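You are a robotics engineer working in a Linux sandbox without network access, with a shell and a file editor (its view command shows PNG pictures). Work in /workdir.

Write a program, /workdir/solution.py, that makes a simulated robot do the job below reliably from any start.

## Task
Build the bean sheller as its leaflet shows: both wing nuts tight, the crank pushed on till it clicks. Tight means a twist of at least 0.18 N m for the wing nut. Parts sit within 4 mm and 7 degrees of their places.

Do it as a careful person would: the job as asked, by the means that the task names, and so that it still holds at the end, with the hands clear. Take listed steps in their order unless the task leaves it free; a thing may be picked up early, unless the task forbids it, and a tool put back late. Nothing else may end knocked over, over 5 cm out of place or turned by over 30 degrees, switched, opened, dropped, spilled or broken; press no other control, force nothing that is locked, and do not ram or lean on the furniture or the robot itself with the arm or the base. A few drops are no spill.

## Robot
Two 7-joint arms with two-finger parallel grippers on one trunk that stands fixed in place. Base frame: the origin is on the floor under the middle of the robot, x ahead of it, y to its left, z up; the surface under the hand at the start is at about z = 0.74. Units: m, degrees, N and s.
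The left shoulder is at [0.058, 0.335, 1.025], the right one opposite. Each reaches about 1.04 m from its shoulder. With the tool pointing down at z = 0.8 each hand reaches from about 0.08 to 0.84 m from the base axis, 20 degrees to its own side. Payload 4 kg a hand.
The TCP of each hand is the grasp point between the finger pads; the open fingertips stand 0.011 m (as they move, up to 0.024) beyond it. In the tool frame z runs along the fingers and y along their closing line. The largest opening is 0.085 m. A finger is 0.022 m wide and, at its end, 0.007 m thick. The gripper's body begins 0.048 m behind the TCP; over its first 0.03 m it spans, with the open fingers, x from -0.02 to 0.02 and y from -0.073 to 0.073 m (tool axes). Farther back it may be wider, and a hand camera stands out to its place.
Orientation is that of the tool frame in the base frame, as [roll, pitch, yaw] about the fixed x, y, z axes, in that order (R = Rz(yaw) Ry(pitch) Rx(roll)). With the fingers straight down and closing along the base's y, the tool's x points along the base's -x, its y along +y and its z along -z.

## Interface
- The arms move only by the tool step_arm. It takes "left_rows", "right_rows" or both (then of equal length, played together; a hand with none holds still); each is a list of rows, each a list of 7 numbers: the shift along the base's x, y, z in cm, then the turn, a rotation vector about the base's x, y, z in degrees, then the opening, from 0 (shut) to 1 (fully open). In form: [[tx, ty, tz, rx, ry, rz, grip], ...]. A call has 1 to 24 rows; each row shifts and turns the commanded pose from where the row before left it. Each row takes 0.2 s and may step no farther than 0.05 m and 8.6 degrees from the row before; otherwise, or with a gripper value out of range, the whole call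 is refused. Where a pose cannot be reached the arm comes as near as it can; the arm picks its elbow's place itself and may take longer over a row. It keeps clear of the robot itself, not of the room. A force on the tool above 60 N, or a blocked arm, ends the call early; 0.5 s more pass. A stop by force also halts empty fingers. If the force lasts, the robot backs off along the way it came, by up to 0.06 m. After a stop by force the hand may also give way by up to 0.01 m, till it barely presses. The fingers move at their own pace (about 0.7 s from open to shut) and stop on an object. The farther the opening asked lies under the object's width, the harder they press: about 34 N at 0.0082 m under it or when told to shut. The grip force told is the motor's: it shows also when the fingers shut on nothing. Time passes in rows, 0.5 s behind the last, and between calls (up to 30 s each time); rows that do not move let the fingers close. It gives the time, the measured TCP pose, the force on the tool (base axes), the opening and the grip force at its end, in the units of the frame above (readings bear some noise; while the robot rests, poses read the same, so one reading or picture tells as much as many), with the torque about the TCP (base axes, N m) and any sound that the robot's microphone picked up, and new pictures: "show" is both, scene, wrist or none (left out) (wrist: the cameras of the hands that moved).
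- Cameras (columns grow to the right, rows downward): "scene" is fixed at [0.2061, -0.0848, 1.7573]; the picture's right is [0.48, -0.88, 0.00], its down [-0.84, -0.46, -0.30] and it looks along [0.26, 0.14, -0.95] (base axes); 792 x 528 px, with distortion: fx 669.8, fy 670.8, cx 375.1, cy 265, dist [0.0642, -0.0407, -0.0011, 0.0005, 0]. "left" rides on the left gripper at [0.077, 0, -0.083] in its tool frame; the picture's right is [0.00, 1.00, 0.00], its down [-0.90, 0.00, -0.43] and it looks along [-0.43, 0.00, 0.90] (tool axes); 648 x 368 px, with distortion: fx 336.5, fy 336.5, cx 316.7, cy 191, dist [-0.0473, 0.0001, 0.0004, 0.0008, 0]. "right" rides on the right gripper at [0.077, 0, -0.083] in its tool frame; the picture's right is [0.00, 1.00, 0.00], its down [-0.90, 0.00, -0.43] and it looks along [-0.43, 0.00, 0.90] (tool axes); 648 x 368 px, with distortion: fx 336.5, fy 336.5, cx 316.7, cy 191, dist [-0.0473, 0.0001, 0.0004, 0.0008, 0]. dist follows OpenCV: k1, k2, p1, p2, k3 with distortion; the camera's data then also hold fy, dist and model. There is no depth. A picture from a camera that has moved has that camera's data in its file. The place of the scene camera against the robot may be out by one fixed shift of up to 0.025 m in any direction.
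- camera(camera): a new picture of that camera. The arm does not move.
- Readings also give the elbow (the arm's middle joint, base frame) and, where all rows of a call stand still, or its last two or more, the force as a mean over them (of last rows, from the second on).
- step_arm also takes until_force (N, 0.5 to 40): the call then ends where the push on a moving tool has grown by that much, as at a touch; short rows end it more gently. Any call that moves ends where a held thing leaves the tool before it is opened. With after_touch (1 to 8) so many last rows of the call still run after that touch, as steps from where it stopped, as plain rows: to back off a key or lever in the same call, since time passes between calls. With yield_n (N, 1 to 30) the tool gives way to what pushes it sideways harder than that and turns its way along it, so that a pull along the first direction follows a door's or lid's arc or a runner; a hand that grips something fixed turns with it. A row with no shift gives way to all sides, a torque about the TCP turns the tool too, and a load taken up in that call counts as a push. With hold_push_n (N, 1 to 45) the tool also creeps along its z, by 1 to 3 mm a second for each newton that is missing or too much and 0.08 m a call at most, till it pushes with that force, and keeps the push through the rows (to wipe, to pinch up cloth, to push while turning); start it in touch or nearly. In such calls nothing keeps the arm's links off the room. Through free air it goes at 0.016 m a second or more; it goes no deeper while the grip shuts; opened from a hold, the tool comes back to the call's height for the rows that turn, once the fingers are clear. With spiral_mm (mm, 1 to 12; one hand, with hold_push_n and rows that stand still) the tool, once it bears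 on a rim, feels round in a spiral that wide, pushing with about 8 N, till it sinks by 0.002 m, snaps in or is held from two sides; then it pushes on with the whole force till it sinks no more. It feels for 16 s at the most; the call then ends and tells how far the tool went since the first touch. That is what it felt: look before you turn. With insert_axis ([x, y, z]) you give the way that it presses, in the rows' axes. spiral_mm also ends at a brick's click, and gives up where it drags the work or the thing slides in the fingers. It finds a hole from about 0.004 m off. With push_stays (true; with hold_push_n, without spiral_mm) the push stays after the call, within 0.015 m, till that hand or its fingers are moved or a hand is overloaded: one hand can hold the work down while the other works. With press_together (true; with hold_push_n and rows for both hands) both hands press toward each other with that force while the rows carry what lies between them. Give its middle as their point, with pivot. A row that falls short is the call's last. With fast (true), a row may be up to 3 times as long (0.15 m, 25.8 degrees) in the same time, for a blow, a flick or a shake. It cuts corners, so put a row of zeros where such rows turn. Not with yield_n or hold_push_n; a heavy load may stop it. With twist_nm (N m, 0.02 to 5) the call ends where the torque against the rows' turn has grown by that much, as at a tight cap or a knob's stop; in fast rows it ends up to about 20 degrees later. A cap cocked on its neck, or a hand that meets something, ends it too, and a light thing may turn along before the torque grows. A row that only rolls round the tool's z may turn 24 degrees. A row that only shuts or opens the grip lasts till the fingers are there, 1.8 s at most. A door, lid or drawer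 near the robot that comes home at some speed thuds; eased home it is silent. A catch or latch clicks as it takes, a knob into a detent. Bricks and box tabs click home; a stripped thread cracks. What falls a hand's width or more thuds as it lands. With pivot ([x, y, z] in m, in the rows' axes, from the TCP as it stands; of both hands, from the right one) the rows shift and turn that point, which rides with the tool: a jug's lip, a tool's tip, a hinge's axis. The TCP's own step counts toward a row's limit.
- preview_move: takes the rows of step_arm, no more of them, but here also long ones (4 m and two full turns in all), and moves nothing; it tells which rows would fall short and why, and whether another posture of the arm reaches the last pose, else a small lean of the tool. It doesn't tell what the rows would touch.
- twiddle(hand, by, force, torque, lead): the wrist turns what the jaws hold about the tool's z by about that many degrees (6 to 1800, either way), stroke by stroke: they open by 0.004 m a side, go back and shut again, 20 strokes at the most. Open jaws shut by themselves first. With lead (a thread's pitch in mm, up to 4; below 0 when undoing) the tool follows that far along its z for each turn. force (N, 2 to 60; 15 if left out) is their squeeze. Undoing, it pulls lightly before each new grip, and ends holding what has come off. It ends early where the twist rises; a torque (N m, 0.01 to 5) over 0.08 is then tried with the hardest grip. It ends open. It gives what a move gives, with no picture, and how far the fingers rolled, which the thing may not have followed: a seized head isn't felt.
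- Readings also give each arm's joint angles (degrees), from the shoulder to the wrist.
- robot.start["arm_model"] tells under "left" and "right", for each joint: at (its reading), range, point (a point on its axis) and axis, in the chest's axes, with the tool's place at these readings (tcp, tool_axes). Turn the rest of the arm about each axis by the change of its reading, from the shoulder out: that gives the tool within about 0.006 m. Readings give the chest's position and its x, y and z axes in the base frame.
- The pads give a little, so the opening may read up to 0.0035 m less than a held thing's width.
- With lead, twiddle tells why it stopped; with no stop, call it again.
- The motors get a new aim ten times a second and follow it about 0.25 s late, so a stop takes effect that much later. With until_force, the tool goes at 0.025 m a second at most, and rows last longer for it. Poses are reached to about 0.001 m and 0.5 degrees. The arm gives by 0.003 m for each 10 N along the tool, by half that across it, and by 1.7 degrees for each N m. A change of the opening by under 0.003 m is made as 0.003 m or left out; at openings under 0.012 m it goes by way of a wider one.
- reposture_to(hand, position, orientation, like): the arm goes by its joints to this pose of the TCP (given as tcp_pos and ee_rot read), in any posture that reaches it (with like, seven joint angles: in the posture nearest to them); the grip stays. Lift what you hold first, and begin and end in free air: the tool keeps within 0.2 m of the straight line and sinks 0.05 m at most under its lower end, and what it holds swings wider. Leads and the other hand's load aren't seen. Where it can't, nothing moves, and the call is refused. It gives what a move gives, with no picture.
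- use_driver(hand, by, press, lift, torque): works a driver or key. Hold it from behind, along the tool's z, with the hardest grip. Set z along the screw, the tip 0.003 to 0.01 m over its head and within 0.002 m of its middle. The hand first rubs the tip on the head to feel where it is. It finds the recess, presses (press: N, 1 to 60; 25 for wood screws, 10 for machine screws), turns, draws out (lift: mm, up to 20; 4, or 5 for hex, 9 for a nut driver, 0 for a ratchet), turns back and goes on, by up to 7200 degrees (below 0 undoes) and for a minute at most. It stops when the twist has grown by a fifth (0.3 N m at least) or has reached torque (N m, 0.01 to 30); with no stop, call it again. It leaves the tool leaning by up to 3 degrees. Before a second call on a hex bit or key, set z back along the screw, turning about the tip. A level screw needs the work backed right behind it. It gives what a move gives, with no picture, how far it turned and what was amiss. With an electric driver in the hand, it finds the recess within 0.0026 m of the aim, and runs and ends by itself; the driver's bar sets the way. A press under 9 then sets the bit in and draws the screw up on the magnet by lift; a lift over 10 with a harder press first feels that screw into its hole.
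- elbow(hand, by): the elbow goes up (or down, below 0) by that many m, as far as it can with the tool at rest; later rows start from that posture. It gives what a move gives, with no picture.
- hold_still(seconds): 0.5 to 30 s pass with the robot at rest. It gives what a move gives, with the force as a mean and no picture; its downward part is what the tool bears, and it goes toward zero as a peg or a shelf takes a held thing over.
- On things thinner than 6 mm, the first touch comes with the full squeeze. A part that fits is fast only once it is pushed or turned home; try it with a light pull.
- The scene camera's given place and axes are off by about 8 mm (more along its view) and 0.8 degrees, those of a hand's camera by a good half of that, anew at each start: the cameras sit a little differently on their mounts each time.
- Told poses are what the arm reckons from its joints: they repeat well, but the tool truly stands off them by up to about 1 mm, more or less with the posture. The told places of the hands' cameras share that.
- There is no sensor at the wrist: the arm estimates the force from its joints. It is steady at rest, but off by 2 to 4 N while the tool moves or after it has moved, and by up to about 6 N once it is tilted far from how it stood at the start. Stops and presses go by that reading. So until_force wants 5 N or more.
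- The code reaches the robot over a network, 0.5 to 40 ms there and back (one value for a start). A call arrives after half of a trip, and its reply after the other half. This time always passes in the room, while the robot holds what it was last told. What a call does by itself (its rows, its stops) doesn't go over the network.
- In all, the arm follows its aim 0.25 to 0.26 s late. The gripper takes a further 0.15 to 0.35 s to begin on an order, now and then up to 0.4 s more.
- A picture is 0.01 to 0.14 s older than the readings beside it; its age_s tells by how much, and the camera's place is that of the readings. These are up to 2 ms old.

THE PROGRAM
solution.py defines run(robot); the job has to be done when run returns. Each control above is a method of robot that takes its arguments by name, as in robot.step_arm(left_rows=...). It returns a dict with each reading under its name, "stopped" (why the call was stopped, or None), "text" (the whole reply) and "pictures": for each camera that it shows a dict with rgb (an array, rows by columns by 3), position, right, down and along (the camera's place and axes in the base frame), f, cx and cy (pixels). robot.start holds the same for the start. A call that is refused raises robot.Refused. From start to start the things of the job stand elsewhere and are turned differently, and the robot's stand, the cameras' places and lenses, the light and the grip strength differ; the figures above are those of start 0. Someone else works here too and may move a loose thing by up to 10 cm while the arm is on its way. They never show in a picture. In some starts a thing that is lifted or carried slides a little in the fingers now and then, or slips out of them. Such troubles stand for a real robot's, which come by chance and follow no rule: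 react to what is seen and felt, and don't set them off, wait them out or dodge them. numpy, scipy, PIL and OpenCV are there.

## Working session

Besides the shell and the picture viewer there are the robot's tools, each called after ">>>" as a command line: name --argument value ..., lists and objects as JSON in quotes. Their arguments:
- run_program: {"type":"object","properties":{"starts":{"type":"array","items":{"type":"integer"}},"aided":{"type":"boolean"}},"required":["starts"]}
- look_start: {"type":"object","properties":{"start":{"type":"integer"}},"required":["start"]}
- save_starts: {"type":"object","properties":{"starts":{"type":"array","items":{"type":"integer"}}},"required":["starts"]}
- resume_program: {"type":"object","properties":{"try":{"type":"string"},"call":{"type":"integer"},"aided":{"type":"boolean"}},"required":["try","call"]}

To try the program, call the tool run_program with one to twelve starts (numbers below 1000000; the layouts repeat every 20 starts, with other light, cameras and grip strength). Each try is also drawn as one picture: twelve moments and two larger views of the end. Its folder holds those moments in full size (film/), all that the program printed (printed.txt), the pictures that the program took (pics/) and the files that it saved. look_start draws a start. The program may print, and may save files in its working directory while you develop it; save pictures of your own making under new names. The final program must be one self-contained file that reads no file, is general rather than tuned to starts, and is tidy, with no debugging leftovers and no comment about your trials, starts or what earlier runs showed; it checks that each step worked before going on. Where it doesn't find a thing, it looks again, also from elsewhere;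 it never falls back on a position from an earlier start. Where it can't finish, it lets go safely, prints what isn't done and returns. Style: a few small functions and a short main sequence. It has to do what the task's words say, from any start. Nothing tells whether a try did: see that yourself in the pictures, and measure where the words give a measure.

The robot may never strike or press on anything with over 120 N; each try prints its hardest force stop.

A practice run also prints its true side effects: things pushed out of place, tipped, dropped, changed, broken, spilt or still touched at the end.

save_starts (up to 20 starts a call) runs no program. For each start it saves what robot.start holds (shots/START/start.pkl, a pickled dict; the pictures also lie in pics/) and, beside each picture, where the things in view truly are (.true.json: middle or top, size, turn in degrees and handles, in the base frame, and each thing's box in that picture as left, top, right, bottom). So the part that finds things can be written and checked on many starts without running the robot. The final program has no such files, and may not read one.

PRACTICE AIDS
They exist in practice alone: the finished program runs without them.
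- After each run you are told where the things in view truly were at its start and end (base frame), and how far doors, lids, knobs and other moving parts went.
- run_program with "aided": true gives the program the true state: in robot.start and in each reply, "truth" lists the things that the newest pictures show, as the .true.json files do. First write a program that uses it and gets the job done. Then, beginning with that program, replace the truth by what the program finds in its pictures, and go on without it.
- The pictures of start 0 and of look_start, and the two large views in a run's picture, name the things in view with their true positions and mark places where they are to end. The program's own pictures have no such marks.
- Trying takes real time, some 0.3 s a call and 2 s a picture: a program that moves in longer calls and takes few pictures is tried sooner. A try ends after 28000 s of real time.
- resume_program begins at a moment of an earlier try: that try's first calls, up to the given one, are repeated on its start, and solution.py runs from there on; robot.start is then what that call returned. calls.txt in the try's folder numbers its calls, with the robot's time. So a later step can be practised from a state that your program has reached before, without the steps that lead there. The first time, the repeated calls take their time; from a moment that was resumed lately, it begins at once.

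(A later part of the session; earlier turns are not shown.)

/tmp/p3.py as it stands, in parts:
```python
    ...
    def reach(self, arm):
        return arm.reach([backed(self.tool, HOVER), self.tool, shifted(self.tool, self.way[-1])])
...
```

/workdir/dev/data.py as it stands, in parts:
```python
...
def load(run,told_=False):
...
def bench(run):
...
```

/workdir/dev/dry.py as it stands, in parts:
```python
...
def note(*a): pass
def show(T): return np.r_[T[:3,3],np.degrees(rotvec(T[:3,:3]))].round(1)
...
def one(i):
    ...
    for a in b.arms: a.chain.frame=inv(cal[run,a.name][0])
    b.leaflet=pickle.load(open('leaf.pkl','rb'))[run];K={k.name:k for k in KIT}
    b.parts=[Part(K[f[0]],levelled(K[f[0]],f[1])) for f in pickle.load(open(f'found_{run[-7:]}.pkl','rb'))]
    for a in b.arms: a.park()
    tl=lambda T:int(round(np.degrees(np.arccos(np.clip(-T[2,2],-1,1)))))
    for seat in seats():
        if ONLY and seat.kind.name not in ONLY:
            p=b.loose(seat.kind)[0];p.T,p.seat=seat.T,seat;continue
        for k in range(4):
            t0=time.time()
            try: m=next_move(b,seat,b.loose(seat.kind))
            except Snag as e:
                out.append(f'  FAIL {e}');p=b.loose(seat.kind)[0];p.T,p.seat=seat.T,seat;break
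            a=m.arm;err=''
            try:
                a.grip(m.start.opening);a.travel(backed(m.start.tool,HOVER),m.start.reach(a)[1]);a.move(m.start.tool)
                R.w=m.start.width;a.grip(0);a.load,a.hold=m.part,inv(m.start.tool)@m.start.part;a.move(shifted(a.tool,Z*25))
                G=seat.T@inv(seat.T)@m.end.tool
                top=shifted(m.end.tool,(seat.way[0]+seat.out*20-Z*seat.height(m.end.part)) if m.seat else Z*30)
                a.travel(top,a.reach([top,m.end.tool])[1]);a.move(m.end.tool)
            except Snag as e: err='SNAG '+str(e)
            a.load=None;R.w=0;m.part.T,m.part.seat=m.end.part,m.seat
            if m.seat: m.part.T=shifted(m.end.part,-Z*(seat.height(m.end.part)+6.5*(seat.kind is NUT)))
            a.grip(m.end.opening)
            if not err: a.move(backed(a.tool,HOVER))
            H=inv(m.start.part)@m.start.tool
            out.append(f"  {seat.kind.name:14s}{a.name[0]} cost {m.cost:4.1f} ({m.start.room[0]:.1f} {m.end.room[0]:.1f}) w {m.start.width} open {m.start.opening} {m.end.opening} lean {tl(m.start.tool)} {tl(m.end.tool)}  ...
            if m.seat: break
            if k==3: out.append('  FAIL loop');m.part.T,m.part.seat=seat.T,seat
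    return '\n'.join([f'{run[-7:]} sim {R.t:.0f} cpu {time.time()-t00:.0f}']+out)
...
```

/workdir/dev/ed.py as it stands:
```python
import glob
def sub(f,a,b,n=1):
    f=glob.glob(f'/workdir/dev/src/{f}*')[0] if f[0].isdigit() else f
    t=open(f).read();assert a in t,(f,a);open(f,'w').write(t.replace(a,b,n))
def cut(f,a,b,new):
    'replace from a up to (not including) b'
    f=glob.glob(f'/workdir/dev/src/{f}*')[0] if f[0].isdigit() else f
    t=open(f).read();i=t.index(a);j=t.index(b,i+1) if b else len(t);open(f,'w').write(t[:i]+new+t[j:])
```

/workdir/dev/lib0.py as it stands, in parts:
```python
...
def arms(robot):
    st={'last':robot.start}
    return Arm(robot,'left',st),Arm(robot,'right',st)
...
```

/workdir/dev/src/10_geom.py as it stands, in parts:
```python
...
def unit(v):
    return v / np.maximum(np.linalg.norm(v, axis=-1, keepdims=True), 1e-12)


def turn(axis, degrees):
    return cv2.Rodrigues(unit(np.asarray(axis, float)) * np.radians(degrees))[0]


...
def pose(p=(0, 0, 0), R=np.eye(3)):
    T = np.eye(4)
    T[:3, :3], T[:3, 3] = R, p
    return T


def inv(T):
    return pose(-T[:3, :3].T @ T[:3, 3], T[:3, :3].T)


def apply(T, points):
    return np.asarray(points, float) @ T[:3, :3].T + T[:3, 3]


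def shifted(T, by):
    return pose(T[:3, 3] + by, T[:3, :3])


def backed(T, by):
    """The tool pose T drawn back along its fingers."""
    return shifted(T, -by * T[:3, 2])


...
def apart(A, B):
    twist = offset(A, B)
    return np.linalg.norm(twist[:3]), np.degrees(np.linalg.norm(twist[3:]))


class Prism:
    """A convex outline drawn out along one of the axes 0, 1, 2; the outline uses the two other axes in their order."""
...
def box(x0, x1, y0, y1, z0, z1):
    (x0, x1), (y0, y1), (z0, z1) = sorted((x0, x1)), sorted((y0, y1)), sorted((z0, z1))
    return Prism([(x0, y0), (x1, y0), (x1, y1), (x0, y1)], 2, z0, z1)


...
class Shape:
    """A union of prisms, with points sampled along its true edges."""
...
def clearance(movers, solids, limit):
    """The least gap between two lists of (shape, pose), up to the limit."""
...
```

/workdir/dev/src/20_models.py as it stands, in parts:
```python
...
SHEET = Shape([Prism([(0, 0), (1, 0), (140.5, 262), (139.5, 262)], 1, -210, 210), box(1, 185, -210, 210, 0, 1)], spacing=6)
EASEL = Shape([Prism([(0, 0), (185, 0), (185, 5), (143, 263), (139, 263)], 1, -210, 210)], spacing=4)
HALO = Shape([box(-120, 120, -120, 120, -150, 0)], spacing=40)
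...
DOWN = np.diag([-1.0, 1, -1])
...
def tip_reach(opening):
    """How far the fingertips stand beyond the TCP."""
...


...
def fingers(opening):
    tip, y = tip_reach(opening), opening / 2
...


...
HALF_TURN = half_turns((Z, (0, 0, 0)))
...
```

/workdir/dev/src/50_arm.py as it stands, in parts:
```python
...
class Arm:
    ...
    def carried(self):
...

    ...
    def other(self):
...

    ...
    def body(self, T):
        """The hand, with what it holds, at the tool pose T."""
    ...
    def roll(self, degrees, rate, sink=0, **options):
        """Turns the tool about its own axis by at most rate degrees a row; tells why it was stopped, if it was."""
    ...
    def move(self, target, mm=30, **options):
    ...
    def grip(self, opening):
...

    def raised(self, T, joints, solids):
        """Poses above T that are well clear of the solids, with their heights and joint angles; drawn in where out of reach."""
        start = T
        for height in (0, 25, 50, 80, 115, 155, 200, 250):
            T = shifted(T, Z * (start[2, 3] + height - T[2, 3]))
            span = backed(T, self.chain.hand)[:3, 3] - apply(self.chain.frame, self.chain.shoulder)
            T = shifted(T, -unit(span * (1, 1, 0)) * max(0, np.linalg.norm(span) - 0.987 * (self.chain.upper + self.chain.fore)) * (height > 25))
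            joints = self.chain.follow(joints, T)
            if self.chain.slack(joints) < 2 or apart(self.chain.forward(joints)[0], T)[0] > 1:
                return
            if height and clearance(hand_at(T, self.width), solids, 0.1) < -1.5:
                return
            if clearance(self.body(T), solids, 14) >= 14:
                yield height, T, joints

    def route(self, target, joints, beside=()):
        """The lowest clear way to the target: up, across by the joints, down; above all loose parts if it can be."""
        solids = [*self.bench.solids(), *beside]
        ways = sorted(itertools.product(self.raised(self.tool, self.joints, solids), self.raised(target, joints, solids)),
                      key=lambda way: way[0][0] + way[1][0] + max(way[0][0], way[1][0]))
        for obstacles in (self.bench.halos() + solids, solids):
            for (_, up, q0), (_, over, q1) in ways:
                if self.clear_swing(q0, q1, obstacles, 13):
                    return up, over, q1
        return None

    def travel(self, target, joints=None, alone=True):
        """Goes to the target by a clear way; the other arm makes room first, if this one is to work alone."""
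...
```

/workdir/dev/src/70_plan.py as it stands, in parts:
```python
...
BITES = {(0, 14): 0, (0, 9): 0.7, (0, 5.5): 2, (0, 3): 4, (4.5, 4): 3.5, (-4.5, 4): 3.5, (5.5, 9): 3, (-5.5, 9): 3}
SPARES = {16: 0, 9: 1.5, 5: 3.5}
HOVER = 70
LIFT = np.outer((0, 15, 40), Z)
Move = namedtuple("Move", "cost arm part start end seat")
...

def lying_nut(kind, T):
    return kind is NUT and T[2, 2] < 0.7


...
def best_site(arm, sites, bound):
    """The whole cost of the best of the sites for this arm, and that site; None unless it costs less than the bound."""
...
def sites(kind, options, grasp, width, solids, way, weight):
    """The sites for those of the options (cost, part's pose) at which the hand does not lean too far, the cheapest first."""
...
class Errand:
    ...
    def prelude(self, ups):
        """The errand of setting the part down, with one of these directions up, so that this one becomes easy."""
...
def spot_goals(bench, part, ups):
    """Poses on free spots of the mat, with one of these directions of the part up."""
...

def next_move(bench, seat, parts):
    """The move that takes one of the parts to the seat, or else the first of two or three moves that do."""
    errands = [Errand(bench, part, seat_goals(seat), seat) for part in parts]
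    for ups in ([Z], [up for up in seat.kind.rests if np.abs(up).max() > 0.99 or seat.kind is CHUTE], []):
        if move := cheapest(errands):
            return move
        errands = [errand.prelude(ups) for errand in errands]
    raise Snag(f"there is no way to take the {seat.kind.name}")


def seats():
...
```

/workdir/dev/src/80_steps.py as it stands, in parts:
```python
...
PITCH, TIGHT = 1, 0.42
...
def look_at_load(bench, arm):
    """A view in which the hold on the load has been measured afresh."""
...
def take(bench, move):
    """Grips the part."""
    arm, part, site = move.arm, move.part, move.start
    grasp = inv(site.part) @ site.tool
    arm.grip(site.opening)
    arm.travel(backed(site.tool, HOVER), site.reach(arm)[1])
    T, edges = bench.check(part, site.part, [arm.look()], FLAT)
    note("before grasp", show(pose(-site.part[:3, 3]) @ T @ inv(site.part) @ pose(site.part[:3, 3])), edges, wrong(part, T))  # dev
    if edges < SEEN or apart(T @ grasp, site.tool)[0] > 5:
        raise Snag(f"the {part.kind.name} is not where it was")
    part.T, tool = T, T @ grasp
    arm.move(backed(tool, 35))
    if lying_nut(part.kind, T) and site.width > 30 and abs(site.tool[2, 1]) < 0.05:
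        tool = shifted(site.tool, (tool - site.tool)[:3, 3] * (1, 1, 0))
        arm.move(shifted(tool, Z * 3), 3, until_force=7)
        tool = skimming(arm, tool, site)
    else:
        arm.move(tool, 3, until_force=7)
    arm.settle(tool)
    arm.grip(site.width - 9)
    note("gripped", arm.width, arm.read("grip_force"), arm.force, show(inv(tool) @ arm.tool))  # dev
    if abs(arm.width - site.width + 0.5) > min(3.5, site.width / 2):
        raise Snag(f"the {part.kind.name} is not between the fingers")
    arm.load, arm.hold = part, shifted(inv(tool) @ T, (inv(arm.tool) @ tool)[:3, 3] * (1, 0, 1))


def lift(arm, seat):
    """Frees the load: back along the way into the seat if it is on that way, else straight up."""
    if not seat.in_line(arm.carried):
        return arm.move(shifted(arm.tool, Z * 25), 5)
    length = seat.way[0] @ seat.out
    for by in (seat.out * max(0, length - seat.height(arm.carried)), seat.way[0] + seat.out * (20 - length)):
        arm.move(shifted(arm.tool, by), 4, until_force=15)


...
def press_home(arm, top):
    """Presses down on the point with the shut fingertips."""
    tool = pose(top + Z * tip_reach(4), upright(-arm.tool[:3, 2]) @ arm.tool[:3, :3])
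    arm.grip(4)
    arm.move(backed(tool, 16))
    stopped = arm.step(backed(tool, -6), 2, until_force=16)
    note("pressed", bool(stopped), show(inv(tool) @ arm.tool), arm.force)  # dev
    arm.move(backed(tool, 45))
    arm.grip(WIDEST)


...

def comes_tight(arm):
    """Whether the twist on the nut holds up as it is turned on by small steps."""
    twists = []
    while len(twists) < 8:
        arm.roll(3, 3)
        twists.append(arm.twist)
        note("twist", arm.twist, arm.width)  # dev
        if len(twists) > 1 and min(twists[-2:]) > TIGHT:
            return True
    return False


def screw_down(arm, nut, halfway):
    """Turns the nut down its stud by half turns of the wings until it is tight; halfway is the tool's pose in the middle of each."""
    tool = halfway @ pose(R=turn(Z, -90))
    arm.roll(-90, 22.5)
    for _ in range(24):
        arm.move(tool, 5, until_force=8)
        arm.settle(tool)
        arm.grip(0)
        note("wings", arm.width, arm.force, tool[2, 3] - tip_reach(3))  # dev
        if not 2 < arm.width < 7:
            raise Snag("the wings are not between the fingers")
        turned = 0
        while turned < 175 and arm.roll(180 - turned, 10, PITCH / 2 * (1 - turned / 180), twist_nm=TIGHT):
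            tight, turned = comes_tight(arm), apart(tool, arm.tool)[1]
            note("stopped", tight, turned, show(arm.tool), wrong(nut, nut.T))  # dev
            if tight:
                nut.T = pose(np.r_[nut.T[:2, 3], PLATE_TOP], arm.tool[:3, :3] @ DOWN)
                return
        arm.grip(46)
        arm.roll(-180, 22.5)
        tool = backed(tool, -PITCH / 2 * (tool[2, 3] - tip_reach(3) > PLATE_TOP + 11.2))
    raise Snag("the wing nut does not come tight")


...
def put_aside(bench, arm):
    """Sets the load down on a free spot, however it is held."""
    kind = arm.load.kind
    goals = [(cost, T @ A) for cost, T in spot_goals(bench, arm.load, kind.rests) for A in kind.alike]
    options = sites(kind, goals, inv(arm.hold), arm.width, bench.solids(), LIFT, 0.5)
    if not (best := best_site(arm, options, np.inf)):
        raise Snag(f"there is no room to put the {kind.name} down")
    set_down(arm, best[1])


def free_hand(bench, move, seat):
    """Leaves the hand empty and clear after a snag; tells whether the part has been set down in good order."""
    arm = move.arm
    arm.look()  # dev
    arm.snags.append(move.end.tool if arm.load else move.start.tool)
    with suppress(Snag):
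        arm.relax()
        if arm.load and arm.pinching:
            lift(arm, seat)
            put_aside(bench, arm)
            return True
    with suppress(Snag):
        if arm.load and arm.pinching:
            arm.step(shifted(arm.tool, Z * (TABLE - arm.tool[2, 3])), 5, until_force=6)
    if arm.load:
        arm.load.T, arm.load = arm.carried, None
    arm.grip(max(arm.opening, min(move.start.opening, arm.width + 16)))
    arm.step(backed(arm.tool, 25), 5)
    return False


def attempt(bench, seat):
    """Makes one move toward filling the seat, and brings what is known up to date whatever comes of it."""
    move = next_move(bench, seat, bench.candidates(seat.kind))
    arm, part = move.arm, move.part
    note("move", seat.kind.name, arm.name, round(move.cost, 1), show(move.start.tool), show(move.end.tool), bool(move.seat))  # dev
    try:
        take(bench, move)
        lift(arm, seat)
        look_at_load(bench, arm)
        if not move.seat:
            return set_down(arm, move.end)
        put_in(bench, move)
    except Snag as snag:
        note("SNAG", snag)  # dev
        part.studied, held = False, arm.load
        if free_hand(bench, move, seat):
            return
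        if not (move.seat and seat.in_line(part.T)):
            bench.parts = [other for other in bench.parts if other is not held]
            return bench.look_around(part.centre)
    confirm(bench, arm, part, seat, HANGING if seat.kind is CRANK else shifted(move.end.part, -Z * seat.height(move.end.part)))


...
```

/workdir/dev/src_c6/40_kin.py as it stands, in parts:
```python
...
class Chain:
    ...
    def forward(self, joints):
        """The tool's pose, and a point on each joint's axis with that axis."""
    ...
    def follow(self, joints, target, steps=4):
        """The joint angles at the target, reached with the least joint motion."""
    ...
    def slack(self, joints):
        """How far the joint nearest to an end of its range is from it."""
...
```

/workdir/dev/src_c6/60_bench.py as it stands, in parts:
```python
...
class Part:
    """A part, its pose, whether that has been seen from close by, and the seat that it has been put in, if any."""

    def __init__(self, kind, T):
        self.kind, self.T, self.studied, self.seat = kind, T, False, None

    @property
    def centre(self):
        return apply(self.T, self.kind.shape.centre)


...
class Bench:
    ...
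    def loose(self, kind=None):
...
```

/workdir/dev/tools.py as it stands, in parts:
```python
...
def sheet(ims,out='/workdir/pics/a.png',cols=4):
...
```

```bash
cd /workdir/runs; p(){ echo "== $1"; grep -B$3 -A$4 -E "^\[$2 .*SNAG" 024_start$1/log.txt | cut -c1-210; }; p 0 495 4 10; p 23 292 4 12; p 27 434 5 12; p 27 1119 5 8; p 28 484 5 14; grep -h pressed 024*/log.txt
```

```text
== 0
[484 1095s] == saved 10 red buffer
[484 1095s] move red buffer right 8.4 [ 135.2  -269.67   11.99 -179.84   -0.     -0.28] [   0.    -62.    143.77    0.   -180.      0.  ] True
[488 1104s] before grasp [-0.22  0.36  0.05  0.02  0.28 -0.63] 0.48 TRUE [ 0.9 -0.8 -0.3] tilt 0 vs 0
[495 1113s] gripped 7.6 0.1 [ 1.2  -1.51  2.7 ] [ 0.06  0.42 -1.77  0.08  0.09 -0.49]
[495 1113s] SNAG the red buffer is not between the fingers
[510 1185s] studied red buffer 320.2 [0.5  0.89] 319.87 [0.5  0.88] [-0.1  -0.29 -5.59] TRUE [ 0.8 -0.4 -0. ] tilt 0 vs 0
[510 1185s] move red buffer right 8.5 [ 135.11 -269.68   11.77   -0.    179.79    0.11] [   0.    -62.    143.77    0.   -180.      0.  ] True
[513 1191s] before grasp [ 0.28 -0.2   0.04 -0.   -0.11  0.36] 0.49 TRUE [ 0.5 -0.2 -0. ] tilt 0 vs 0
[520 1201s] gripped 14.4 21.8 [-1.3 -0.7 -1.3] [-0.09  0.22  0.61  0.11 -0.18 -0.1 ]
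[522 1203s] in hand [ 0.16 -0.14  0.39 -0.06 -0.35  0.01] 0.44 14.4 TRUE [-0.7  0.2 -0.1] tilt 0 vs 1
[526 1207s] in hand [ 0.06  0.05 -0.42  0.24  1.34 -0.02] 0.45 14.4 TRUE [-0.  -0.5  0.1] tilt 1 vs 2
[526 1207s] base seen [-0.2  -0.11  0.77 -0.3   0.07  0.09] 0.5
[526 1207s] mate seen [-0.68 -0.46 -0.01  0.   -0.01 -0.02] 0.38
[534 1216s] sink None [-0.84  0.46  0.84  0.08  0.17  0.3 ] [-1.1 -0.7  5.3]
[534 1216s] let go [-0.84  0.46  0.84  0.08  0.17  0.3 ] [-1.1 -0.7  5.3]
== 23
[280 742s] == saved 5 white bearing
[280 742s] move white bearing right 17.2 [ 147.57 -221.97    1.76  -42.38  129.32   17.07] [-13.37 -62.    91.37 166.3    0.    68.88] True
[285 779s] before grasp [ 0.   -0.02 -0.28 -0.07  0.25 -0.22] 0.25 TRUE [-0.2  0.  -0. ] tilt 90 vs 90
[292 789s] gripped 15.6 0.1 [-0.1 -1.9  1.5] [ 0.62 -0.47  0.28 -0.25 -0.   -0.13]
[292 789s] SNAG the white bearing is not between the fingers
[304 813s] gone white bearing
[304 813s] found white bearing [ 175.11 -276.14  -11.83   29.83  -86.66   30.43] [0.26 0.91]
[308 826s] studied white bearing 605.31 [0.29 0.73] 618.62 [0.29 0.72] [ 0.14  0.07 -1.56] TRUE [ 0.4  0.5 -0.5] tilt 90 vs 90
[308 826s] move white bearing right 14.0 [ 144.85 -298.71    0.83 -134.51  -45.11  -78.19] [-12.47 -62.    93.59   0.   150.    -0.  ] True
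[313 848s] before grasp [-0.83 -0.32 -0.01  0.42  0.05 -0.05] 0.29 TRUE [ 1.2  0.8 -0.4] tilt 90 vs 90
[320 857s] gripped 23.9 33.2 [ 2.9 -1.1  0.6] [ 0.62 -0.15 -0.51 -0.3  -0.23 -0.11]
[322 859s] in hand [-0.34  0.05  1.02  0.08  0.38  0.01] 0.41 23.9 TRUE [ 1.   0.6 -0.1] tilt 90 vs 89
[332 870s] in hand [-0.23 -0.08  0.41  0.33 -0.74  0.08] 0.37 23.9 TRUE [-0.2 -0.1 -0.1] tilt 179 vs 1
[332 870s] base seen [-0.24 -0.65  0.46  0.02 -0.    0.06] 0.49
[332 870s] mate seen [ 0.33 -0.28 -0.01 -0.11  0.09  0.15] 0.5
[340 885s] sink stopped in row 11 (right hand): the force on the tool change [-0.46 -0.74 -0.57 -0.14  0.06  0.09] [-0.6 -1.3  2.1]
[341 886s] nudge False [-0.62  0.46 -0.65 -0.23  0.16  0.24] [1.5 1.4 2.8]
== 27
[421 1002s] == saved 8 black bearing
[421 1002s] move black bearing right 4.5 [ 122.88 -316.11   16.32 -156.03  -89.24   -0.6 ] [ -0.   -62.   122.91 180.     0.     0.  ] True
[424 1006s] before grasp [-0.5  -0.24 -0.12 -0.07 -0.02  0.17] 0.37 TRUE [ 0.6  1.2 -0.3] tilt 0 vs 0
[431 1016s] gripped 24.1 39.0 [-2.1 -1.1 -1.7] [ 0.3   0.11  0.12  0.32 -0.31 -0.11]
[433 1017s] in hand [-0.16 -0.01  0.5  -0.1   0.14  0.41] 0.45 24.1 TRUE [ 1.5 -0.3 -0.4] tilt 0 vs 0
[434 1019s] SNAG stopped (right hand): the held thing left the tool; the commanded pose is now the measured one
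[447 1054s] found black bearing [ 150.35 -305.75  -25.21   -0.19   -0.14   38.09] [0.24 0.67]
[451 1067s] studied black bearing 450.03 [0.32 0.67] 449.33 [0.32 0.67] [0.19 0.15 0.34] TRUE [ 1.7  1.4 -0.8] tilt 0 vs 0
[451 1067s] move black bearing right 6.4 [ 153.79 -303.61    6.26 -169.94  -59.22   -0.09] [  -4.5   -62.    124.41   -0.   -180.     -0.  ] True
[454 1077s] before grasp [-0.09 -0.26 -0.16 -0.08  0.03  0.24] 0.35 TRUE [ 1.8  1.6 -0.7] tilt 0 vs 0
[461 1086s] gripped 24.1 35.7 [-0.5  0.2 -0.8] [-0.18 -0.4   0.02 -0.18  0.3   0.15]
[463 1088s] in hand [-0.2   0.06  0.48 -0.02 -0.12 -0.05] 0.4 24.1 TRUE [2.4 0.4 0.2] tilt 0 vs 0
[467 1096s] in hand [-0.43 -0.07  0.6   0.19  0.21 -0.03] 0.45 24.1 TRUE [-0.8  1.  -1. ] tilt 0 vs 0
[467 1096s] base seen [-0.91 -0.67  0.13 -0.11  0.11 -0.05] 0.51
[467 1096s] mate seen [ 0.31  0.15  0.    0.06 -0.   -1.33] 0.48
[474 1106s] sink None [-0.1  -0.37  0.14 -0.18 -0.08  0.17] [-0.2 -1.8  0.4]
[475 1108s] nudge False [ 0.24  1.89 -1.36 -0.28 -0.08  0.17] [-0.4 -1.5 -0.1]
[476 1109s] nudge False [-0.15  1.31 -1.34  0.22  0.12 -0.33] [-0.7 -1.2  0.3]
== 27
[1105 2359s] studied gear guard 1275.46 [0.45 0.88] 1275.35 [0.45 0.88] [-0.15  0.16  0.41] TRUE [ 0.6  0.4 -0.7] tilt 0 vs 0
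[1105 2359s] move gear guard left 0.6 [ 144.24  321.31   80.55 -178.72  -20.72   -0.26] [   0.    102.    106.23  127.28 -127.28    0.  ] True
[1108 2371s] before grasp [-0.33 -0.37 -0.42 -0.13  0.28 -0.25] 0.37 TRUE [ 0.7  0.6 -0.3] tilt 0 vs 0
[1115 2380s] gripped 43.9 35.4 [1.6 1.6 0.2] [-0.01  0.33 -0.09 -0.29 -0.17  0.28]
[1117 2382s] in hand [-0.05 -0.04  0.6   0.35 -0.09 -0.09] 0.42 43.9 TRUE [ 0.3 -0.2 -0.7] tilt 0 vs 0
[1119 2386s] SNAG stopped (left hand): the held thing left the tool; the commanded pose is now the measured one
[1130 2429s] found gear guard [ 131.44  225.55   -5.11   17.43 -119.4   119.2 ] [0.14 0.79]
[1134 2478s] studied gear guard 1059.05 [0.14 0.76] 1026.44 [0.11 0.82] [ 0.17  0.44 -0.58] TRUE [-0.9  0.3 -0.6] tilt 90 vs 90
[1134 2478s] FATAL there is no way to take the gear guard
== 28
[470 1182s] studied red buffer 332.44 [0.52 0.91] 332.93 [0.52 0.92] [ 0.15 -0.18  0.26] TRUE [-0.1 -0.   0.2] tilt 0 vs 1
[470 1182s] move red buffer right 6.4 [ 119.81 -367.97   21.08  179.96   -0.      1.  ] [   0.     62.    141.27    0.   -180.      0.  ] True
[473 1193s] before grasp [-0.2  -0.05  0.04  0.06  0.28  0.6 ] 0.49 TRUE [0.  0.  0.1] tilt 0 vs 0
[480 1203s] gripped 14.4 27.8 [ 0.7 -0.2  0.3] [ 0.23 -0.15 -0.53 -0.01 -0.06 -0.15]
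[482 1205s] in hand [-0.25 -0.03  0.4   0.15 -0.9   0.01] 0.43 14.4 TRUE [ 0.5  0.2 -0.3] tilt 1 vs 1
[484 1208s] SNAG stopped (right hand): the held thing left the tool; the commanded pose is now the measured one
[497 1244s] gone wing nut
[497 1244s] found red buffer [ 143.81 -320.29  -17.93  -70.09  -68.34   68.13] [0.37 0.8 ]
[497 1244s] found wing nut [ -69.16 -223.76  -14.29   43.89  -85.75  -67.82] [0.21 0.53]
[501 1272s] studied red buffer 245.11 [0.34 0.87] 244.88 [0.34 0.88] [-0.02  0.14 -1.87] TRUE [ 0.2  0.1 -0.4] tilt 90 vs 90
[501 1272s] move red buffer right 6.7 [  23.17 -365.05   20.64  155.78  -89.94    0.66] [ -0.    62.   141.27 180.    -0.     0.  ] True
[504 1285s] before grasp [-0.42  0.58  0.02  0.18  0.09  0.66] 0.47 TRUE [ 0.1 -0.4  0.6] tilt 0 vs 0
[511 1294s] gripped 14.1 28.0 [-2.   0.7 -1.6] [ 0.52 -0.28 -0.09 -0.02 -0.14  0.  ]
[513 1296s] in hand [ 0.31 -0.05 -0.23 -0.17 -0.24 -0.02] 0.43 14.1 TRUE [ 0.3 -0.6 -0.2] tilt 0 vs 0
[516 1300s] in hand [ 1.15  0.08 -0.28 -0.03 -2.04 -0.07] 0.41 14.1 TRUE [ 0.1 -0.7 -0. ] tilt 0 vs 2
[516 1300s] base seen [-0.21 -0.09  0.14 -0.1  -0.11  0.02] 0.54
[516 1300s] mate seen [ 0.48 -0.79  0.    0.   -0.01 -0.05] 0.38
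[524 1310s] sink None [ 0.02 -0.51 -1.03 -0.01  0.09 -0.23] [-0.4  0.5  2.6]
[524 1310s] let go [ 0.02 -0.51 -1.03 -0.01  0.09 -0.23] [-0.4  0.5  2.6]
[530 1320s] pressed False [-0.05 -0.03 -0.22  0.22  0.09 -0.  ] [-3.3  -1.01 12.3 ]
[477 1087s] pressed False [ 0.39  0.44 -0.76 -0.26  0.1   0.4 ] [-1.81 -2.41 10.1 ]
[540 1226s] pressed True [-0.58  1.17 -4.83 -0.16 -0.3  -0.  ] [-0.1 -0.6 -0.9]
[475 1118s] pressed False [ 1.02 -0.65 -2.43  0.32  0.21  0.01] [-0.1 -2.9  9.8]
[507 1205s] pressed False [-2.14 -1.14 -3.16 -0.42  0.19  0.01] [-0.7 -2.1 13.1]
[549 1279s] pressed True [-1.55  2.2  -4.53 -0.32 -0.41 -0.01] [-0.6 -0.9  2.2]
[521 1180s] pressed True [-1.43 -1.76 -4.08  0.1  -0.2   0.01] [-1.1 -1.1  0.9]
[563 1257s] pressed True [-0.06 -0.   -2.49  0.1   0.   -0.  ] [-2.5 -0.4  0.1]
[530 1320s] pressed False [-0.05 -0.03 -0.22  0.22  0.09 -0.  ] [-3.3  -1.01 12.3 ]
[618 1565s] pressed False [ 0.33 -0.49  0.02  0.02  0.29  0.01] [-1.4 -0.9 10.9]
[503 1216s] pressed False [ 0.27 -0.59 -3.15  0.51  0.28  0.24] [-0.1 -0.1 11.2]
[542 1281s] pressed False [-1.27  0.35 -3.02 -0.32 -0.28  0.  ] [ 0.21  0.2  13.3 ]
```

```bash
cd /workdir/dev; python3 shots.py 024_start27 1125 1128 1132 1134 m; python3 - <<'E'
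import pickle
st=pickle.load(open('/workdir/runs/024_start27/state_1100.pkl','rb')) if 0 else None
import glob
f=sorted(glob.glob('/workdir/runs/024_start27/state_*'))[-1];print(f,pickle.load(open(f,'rb'))['leaf'].round(2))
E
```

```text
/workdir/runs/024_start27/state_1100.pkl [[ 1.000e+00  7.000e-02  0.000e+00  1.568e+02]
 [-7.000e-02  1.000e+00  0.000e+00  3.540e+01]
 [ 0.000e+00 -0.000e+00  1.000e+00 -2.543e+01]
 [ 0.000e+00  0.000e+00  0.000e+00  1.000e+00]]
```

View /workdir/pics/a.png

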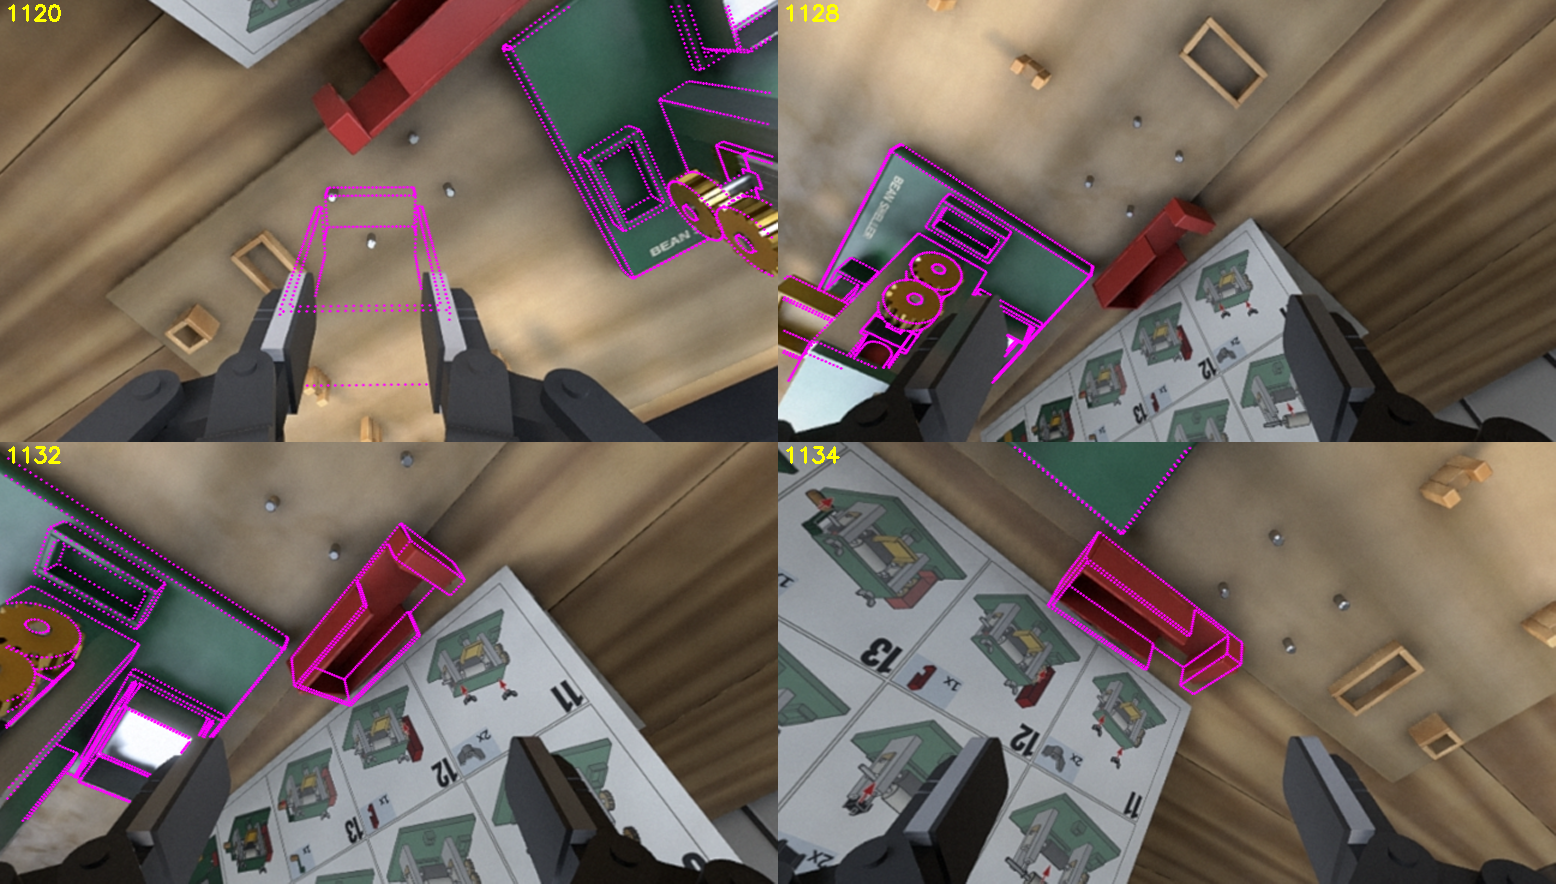

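```bash
cd /workdir/dev; ls -d ../runs/00[789]_*32 ../runs/00[789]_*29; cat > v3.py <<'E'
from tools import *
import sys
ims=[]
for run in sys.argv[1:]:
    fs=sorted(glob.glob(f'/workdir/runs/{run}/pics/*left.png'),key=lambda p:int(os.path.basename(p).split('_')[0]))
    for f in fs:
        im=np.array(Image.open(f).convert('RGB'));r,g,b=im.transpose(2,0,1).astype(float)
        ims.append((((r>1.9*g)&(r>60)).sum(),(255*(im/255.)**0.7).astype(np.uint8)))
ims.sort(key=lambda t:-t[0]);sheet([cv2.resize(i,None,fx=1.2,fy=1.2) for _,i in ims[:4]],cols=2)
E
python3 v3.py $(basename ../runs/00[789]_*32)
```

```text
../runs/008_start29
../runs/009_start32
```

View /workdir/pics/a.png

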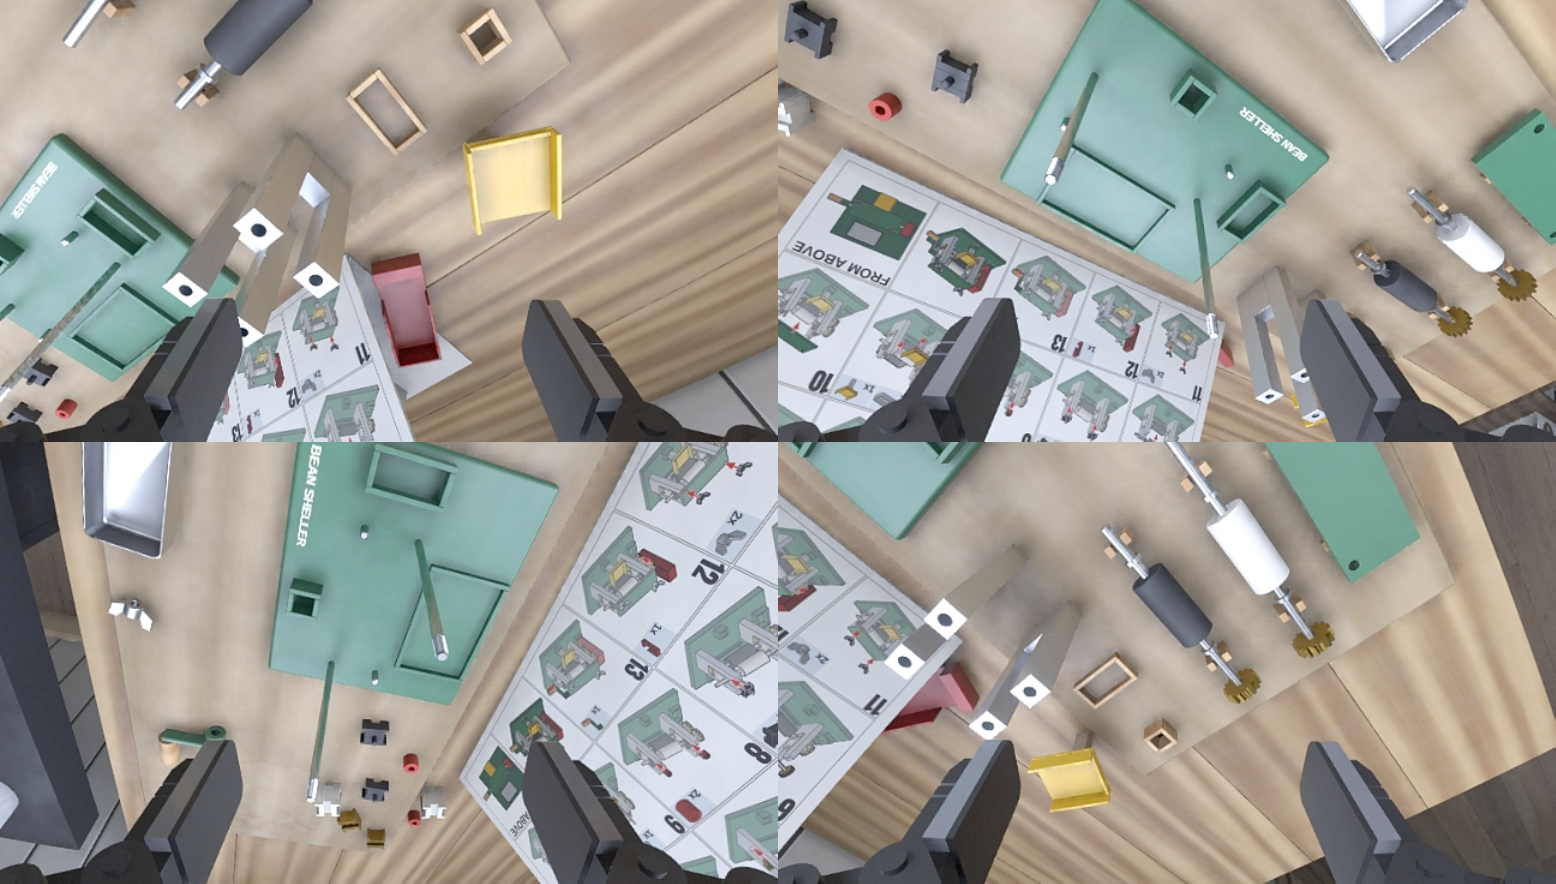

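```bash
cd /workdir/dev; rm -rf src_c7; cp -r src src_c7; cat > p2.py <<'E'
from ed import *
sub('20','EASEL = Shape([Prism([(0, 0), (185, 0), (185, 5), (143, 263), (139, 263)], 1, -210, 210)], spacing=4)',
 'EASEL = Shape([Prism([(0, 0), (9, 0), (148, 263), (139, 263)], 1, -210, 210), box(0, 185, -210, 210, -8, 1)], spacing=4)')
cut('50','    def raised(','    def route(','''    def raised(self, start, joints, solids, way):
        """Poses that way from the start and well clear of the solids, with their distances and joint angles; drawn in where out of reach."""
        for height in (0, 25, 50, 80, 115, 155, 200, 250):
            T = shifted(start, way * height)
            span = backed(T, self.chain.hand)[:3, 3] - apply(self.chain.frame, self.chain.shoulder)
            excess = np.linalg.norm(span[:2]) - np.sqrt((0.987 * (self.chain.upper + self.chain.fore)) ** 2 - span[2] ** 2)
            T = shifted(T, -unit(span * (1, 1, 0)) * np.clip(excess, 0, height))
            joints, gap = self.chain.follow(joints, T), clearance(self.body(T), solids, 14)
            if self.chain.slack(joints) < 2 or apart(self.chain.forward(joints)[0], T)[0] > 1 or (height and gap < -1.5):
                return
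            if gap >= 14:
                yield height, T, joints

    def exits(self, T, joints, solids):
        """The raised poses straight above T and, at more cost, those back along leaning fingers."""
        back = self.raised(T, joints, solids, -T[:3, 2]) if T[2, 2] > -0.95 else ()
        return [*self.raised(T, joints, solids, Z), *((height + 100, *rest) for height, *rest in back if height)]

''')
sub('50','itertools.product(self.raised(self.tool, self.joints, solids), self.raised(target, joints, solids))','itertools.product(self.exits(self.tool, self.joints, solids), self.exits(target, joints, solids))')
sub('60','''    """A part, its pose, whether that has been seen from close by, and the seat that it has been put in, if any."""''',
'''    """A part and its pose; whether it has been seen from close by, or moved out of the way; the seat that it is in, if any."""''')
sub('60','self.kind, self.T, self.studied, self.seat = kind, T, False, None','self.kind, self.T, self.studied, self.moved, self.seat = kind, T, False, False, None')
sub('70','''def lying_nut(kind, T):''','''def rough_grasps(kind, T):
    """Like grasps, for a part in an awkward place at T: every stretch of it that the pads can squeeze from above."""
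    for yaw, lean in itertools.product(range(0, 180, 15), (0, 20, -20, 40, -40, 55, -55)):
        R = turn(Z, yaw) @ turn(Y, lean) @ DOWN
        points, centre = apply(T, kind.shape.probes) @ R, apply(T, kind.shape.centre) @ R
        for x, (bite, cost) in itertools.product(np.arange(points[:, 0].min(), points[:, 0].max(), 5), ROUGH_BITES.items()):
            tip = points[np.abs(points[:, 0] - x) < 10, 2].min() + bite
            outside = np.maximum(np.abs(points[:, 0] - x) - 10, points[:, 2] - tip + 1)
            held = points[outside < 0]
            low, high, width = held[:, 1].min(), held[:, 1].max(), np.ptp(held[:, 1])
            faces = held[held[:, 1] < low + 0.8, ::2], held[held[:, 1] > high - 0.8, ::2]
            askew = np.linalg.norm(np.maximum(0, np.maximum(*(a.min(0) - b.max(0) for a, b in (faces, faces[::-1]))))) / (width + 3)
            taper = np.ptp(points[outside < 3, 1]) - width
            if 3 < width < 72 and askew < 0.4 and taper < 3:
                tool = pose(R @ (x, (low + high) / 2, tip - tip_reach(width)), R)
                yield from ((cost + 10 * askew + 1.5 * taper + abs(x - centre[0]) / 20, width, inv(T) @ tool @ A) for A in HALF_TURN)


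def lying_nut(kind, T):''')
sub('70','SPARES =','ROUGH_BITES = {6: 3, 9: 1.5, 13: 0.5, 20: 0}\nSPARES =')
sub('70','''def next_move(bench, seat, parts):
    """The move that takes one of the parts to the seat, or else the first of two or three moves that do."""''','''def clearing_move(bench, parts):
    """A move, with no end chosen yet, that takes one of the parts or a neighbour out of a tight corner; or None."""
    def remoteness(other):
        return min(np.linalg.norm((other.centre - part.centre)[:2]) for part in parts) - other.centre[2] + 130 * bool(other.kind.perch)

    for part in sorted((part for part in bench.loose() if not part.moved and remoteness(part) < 150), key=remoteness):
        solids = bench.solids(part)
        starts = sorted((site for cost, width, grasp in rough_grasps(part.kind, part.T)
                         for site in sites(part.kind, [(cost, part.T)], grasp, width, solids, LIFT, 0.5)), key=lambda site: site.cost)
        if best := best_site(arm := bench.arms[int(part.centre[1] < 0)], starts, 25):
            return Move(best[0], arm, part, best[1], None, None)
    return None


def next_move(bench, seat, parts):
    """The move that takes one of the parts to the seat, or else the first of several moves that do."""''')
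sub('70','''        errands = [errand.prelude(ups) for errand in errands]
    raise Snag''','''        errands = [errand.prelude(ups) for errand in errands]
    if move := clearing_move(bench, parts):
        return move
    raise Snag''')
sub('80','''    arm.grip(site.width - 9)
''','''    arm.grip(site.width - 9 if move.end else 0)
''')
sub('80','if abs(arm.width - site.width + 0.5) > min(3.5, site.width / 2):','if not arm.pinching or (move.end and abs(arm.width - site.width + 0.5) > min(3.5, site.width / 2)):')
sub('80','if lying_nut(part.kind, T) and site.width > 30','if move.end and lying_nut(part.kind, T) and site.width > 30')
sub('80','backed(tool, -6), 2, until_force=16','backed(tool, -16), 2, until_force=16')
cut('80','def comes_tight','def screw_down','''def comes_tight(arm):
    """Whether the twist on the nut rises and holds up as it is turned on by small steps."""
    twists = []
    while len(twists) < 5 or (len(twists) < 16 and np.mean(twists[-4:]) > TIGHT / 3):
        arm.roll(3, 3)
        twists.append(arm.twist)
        note("twist", arm.twist, arm.width)  # dev
        if len(twists) > 1 and min(twists[-2:]) > TIGHT:
            return True
    return False


''')
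sub('80','''    kind = arm.load.kind
    goals = [(cost, T @ A) for cost, T in spot_goals(bench, arm.load, kind.rests) for A in kind.alike]''','''    kind = arm.load.kind
    goals = [(cost, T @ A) for cost, T in spot_goals(bench, arm.load, kind.rests) for A in kind.alike]
    goals += [(cost + 3, T) for cost, T in spot_goals(bench, arm.load, [arm.carried[2, :3]])]''')
sub('80','arm.snags.append(move.end.tool if arm.load else move.start.tool)','arm.snags.append((move.end if arm.load and move.end else move.start).tool)')
sub('80','''        lift(arm, seat)
        look_at_load(bench, arm)
        if not move.seat:''','''        lift(arm, seat)
        if not move.end:
            part.moved = True
            return put_aside(bench, arm)
        look_at_load(bench, arm)
        if not move.seat:''')
sub('80','show(move.start.tool), show(move.end.tool), bool(move.seat))','show(move.start.tool), move.end and show(move.end.tool), bool(move.seat), part.kind.name, move.start.width)')
sub('dry.py',"a=m.arm;err=''\n","""a=m.arm;err=''
            if not m.end:
                try:
                    a.grip(m.start.opening);a.travel(backed(m.start.tool,HOVER),m.start.reach(a)[1]);a.move(m.start.tool)
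                    R.w=m.start.width;a.grip(0);a.load,a.hold=m.part,inv(m.start.tool)@m.start.part;a.move(shifted(a.tool,Z*25));m.part.moved=True
                    kind=m.part.kind;goals=[(c,T@A) for c,T in spot_goals(b,a.load,kind.rests) for A in kind.alike]+[(c+3,T) for c,T in spot_goals(b,a.load,[a.carried[2,:3]])]
                    e=best_site(a,sites(kind,goals,inv(a.hold),a.width,b.solids(),LIFT,.5),np.inf)[1];top=shifted(e.tool,Z*35);a.travel(top,a.reach([top,e.tool])[1]);a.move(e.tool);m.part.T=e.part
                except (Snag,TypeError) as x: err='SNAG '+str(x)
                a.load=None;R.w=0;a.grip(m.start.opening);a.move(backed(a.tool,HOVER));H=inv(m.start.part)@m.start.tool
                out.append(f"  ROUGH {m.part.kind.name} {a.name[0]} cost {m.cost:.1f} room {m.start.room} w {m.start.width:.1f} lean {tl(m.start.tool)} z {m.start.tool[:3,2].round(2)} tip {backed(H,-tip_reach(m.start.width))[:3,3].round()} to {m.part.centre.round()} up {m.part.T[2,:3].round(1)} {time.time()-t0:.1f}s {err}");continue
""")
sub('dry.py','for k in range(4):','for k in range(7):');sub('dry.py','if k==3:','if k==6:')
E
python3 p2.py; export OMP_NUM_THREADS=1; (time python3 dry.py $(seq 0 19) > dry.txt) 2>&1 | tail -5; grep -E "^start|_start|FAIL|SNAG|ROUGH" dry.txt
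```

```text
Still running in the background as job /tmp/bash_jobs.1000/0cdb97be1796 (pid 24070).
```

```bash
cat /tmp/bash_jobs.1000/0cdb97be1796/stdout | cut -c1-250; cd /workdir/dev; awk '/^start|^_start/{s=$1} / cost +(1[89]|2[0-9]|3[0-9])\./{print s,$0}' dry.txt | grep -v "wing nut" | cut -c1-170
```

```text
real	10m34.403s
user	20m22.163s
sys	0m0.346s
_start6 sim 517 cpu 30
start20 sim 540 cpu 28
start21 sim 614 cpu 62
start22 sim 594 cpu 54
start23 sim 615 cpu 80
start24 sim 536 cpu 54
  wing nut      l cost 21.5 (2.2 1.2) w 35.3 open 51.3 51.3 lean 45 45 tip [-0. -0.  8.] spot [-160.    0.] 3.5s SNAG no clear way for the left hand
start25 sim 627 cpu 29
  crank         r cost 13.5 (0.0 2.7) w 6 open 22 22 lean 0 45 tip [-25. -19.  -3.] fall 0 1.5s SNAG no clear way for the right hand
start27 sim 611 cpu 47
start28 sim 600 cpu 80
start29 sim 653 cpu 89
  ROUGH white bearing r cost 1.3 room (np.float32(0.21475029), np.float64(44.12688113118028)) w 28.1 lean 0 z [-0.  0. -1.] tip [-0. -8.  1.] to [-160.   60.   -2.] up [-0.  1. -0.] 28.1s 
  ROUGH gear guard l cost 1.8 room (0, np.float64(43.95156048173686)) w 28.0 lean 20 z [ 0.3  -0.17 -0.94] tip [-6. -1. 42.] to [-160.    0.    8.] up [-1.  0.  0.] 18.8s 
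start30 sim 589 cpu 68
start31 sim 659 cpu 77
  ROUGH wing nut r cost 2.7 room (np.float32(0.95617485), np.float64(47.32276852735686)) w 31.3 lean 0 z [ 0. -0. -1.] tip [-10.   1.   4.] to [-160.    0.   -4.] up [0.5 0.8 0.4] 5.2s 
start32 sim 536 cpu 71
  ROUGH gear guard l cost 5.5 room (0, np.float64(31.094556916391184)) w 15.1 lean 20 z [-0.   -0.34 -0.94] tip [-20.   3.   4.] to [227. 214. -12.] up [ 0. -1.  0.] 21.3s SNAG no clear way for the left hand
  FAIL there is no way to take the gear guard
start33 sim 660 cpu 66
  ROUGH gear guard l cost 0.9 room (0, np.float64(60.56587696470905)) w 44.6 lean 0 z [-0.  0. -1.] tip [  0. -13.  91.] to [-160.    0.   41.] up [0. 0. 1.] 3.7s 
start34 sim 764 cpu 163
start35 sim 559 cpu 73
start36 sim 549 cpu 49
start37 sim 541 cpu 37
start38 sim 574 cpu 33
start39 sim 603 cpu 42
start22   gear guard    l cost 20.7 (0.0 0.0) w 26 open 42 42 lean 15 15 tip [ -0.  -3. 107.] spot [-157.   55.] 20.2s 
start31   gear guard    l cost 22.9 (1.9 0.2) w 44 open 60 60 lean 44 45 tip [ -0.   0. 108.] spot [-199.   51.] 19.2s 
start33   brass bearing r cost 19.5 (1.2 1.7) w 24 open 40 40 lean 15 15 tip [-3. -0. 11.] fall 3 10.4s 
start34   brass bearing r cost 34.0 (6.0 0.0) w 16 open 21 32 lean 0 0 tip [5. 4. 8.] spot [-152.  120.] 34.3s 
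start34   brass bearing r cost 20.4 (0.7 0.0) w 28 open 44 44 lean 30 60 tip [ 0. -5. 13.] spot [-160.  120.] 7.2s 
start37   brass bearing r cost 18.3 (3.1 2.2) w 24 open 40 40 lean 0 0 tip [ 5. -0. 12.] fall 0 9.1s 
```

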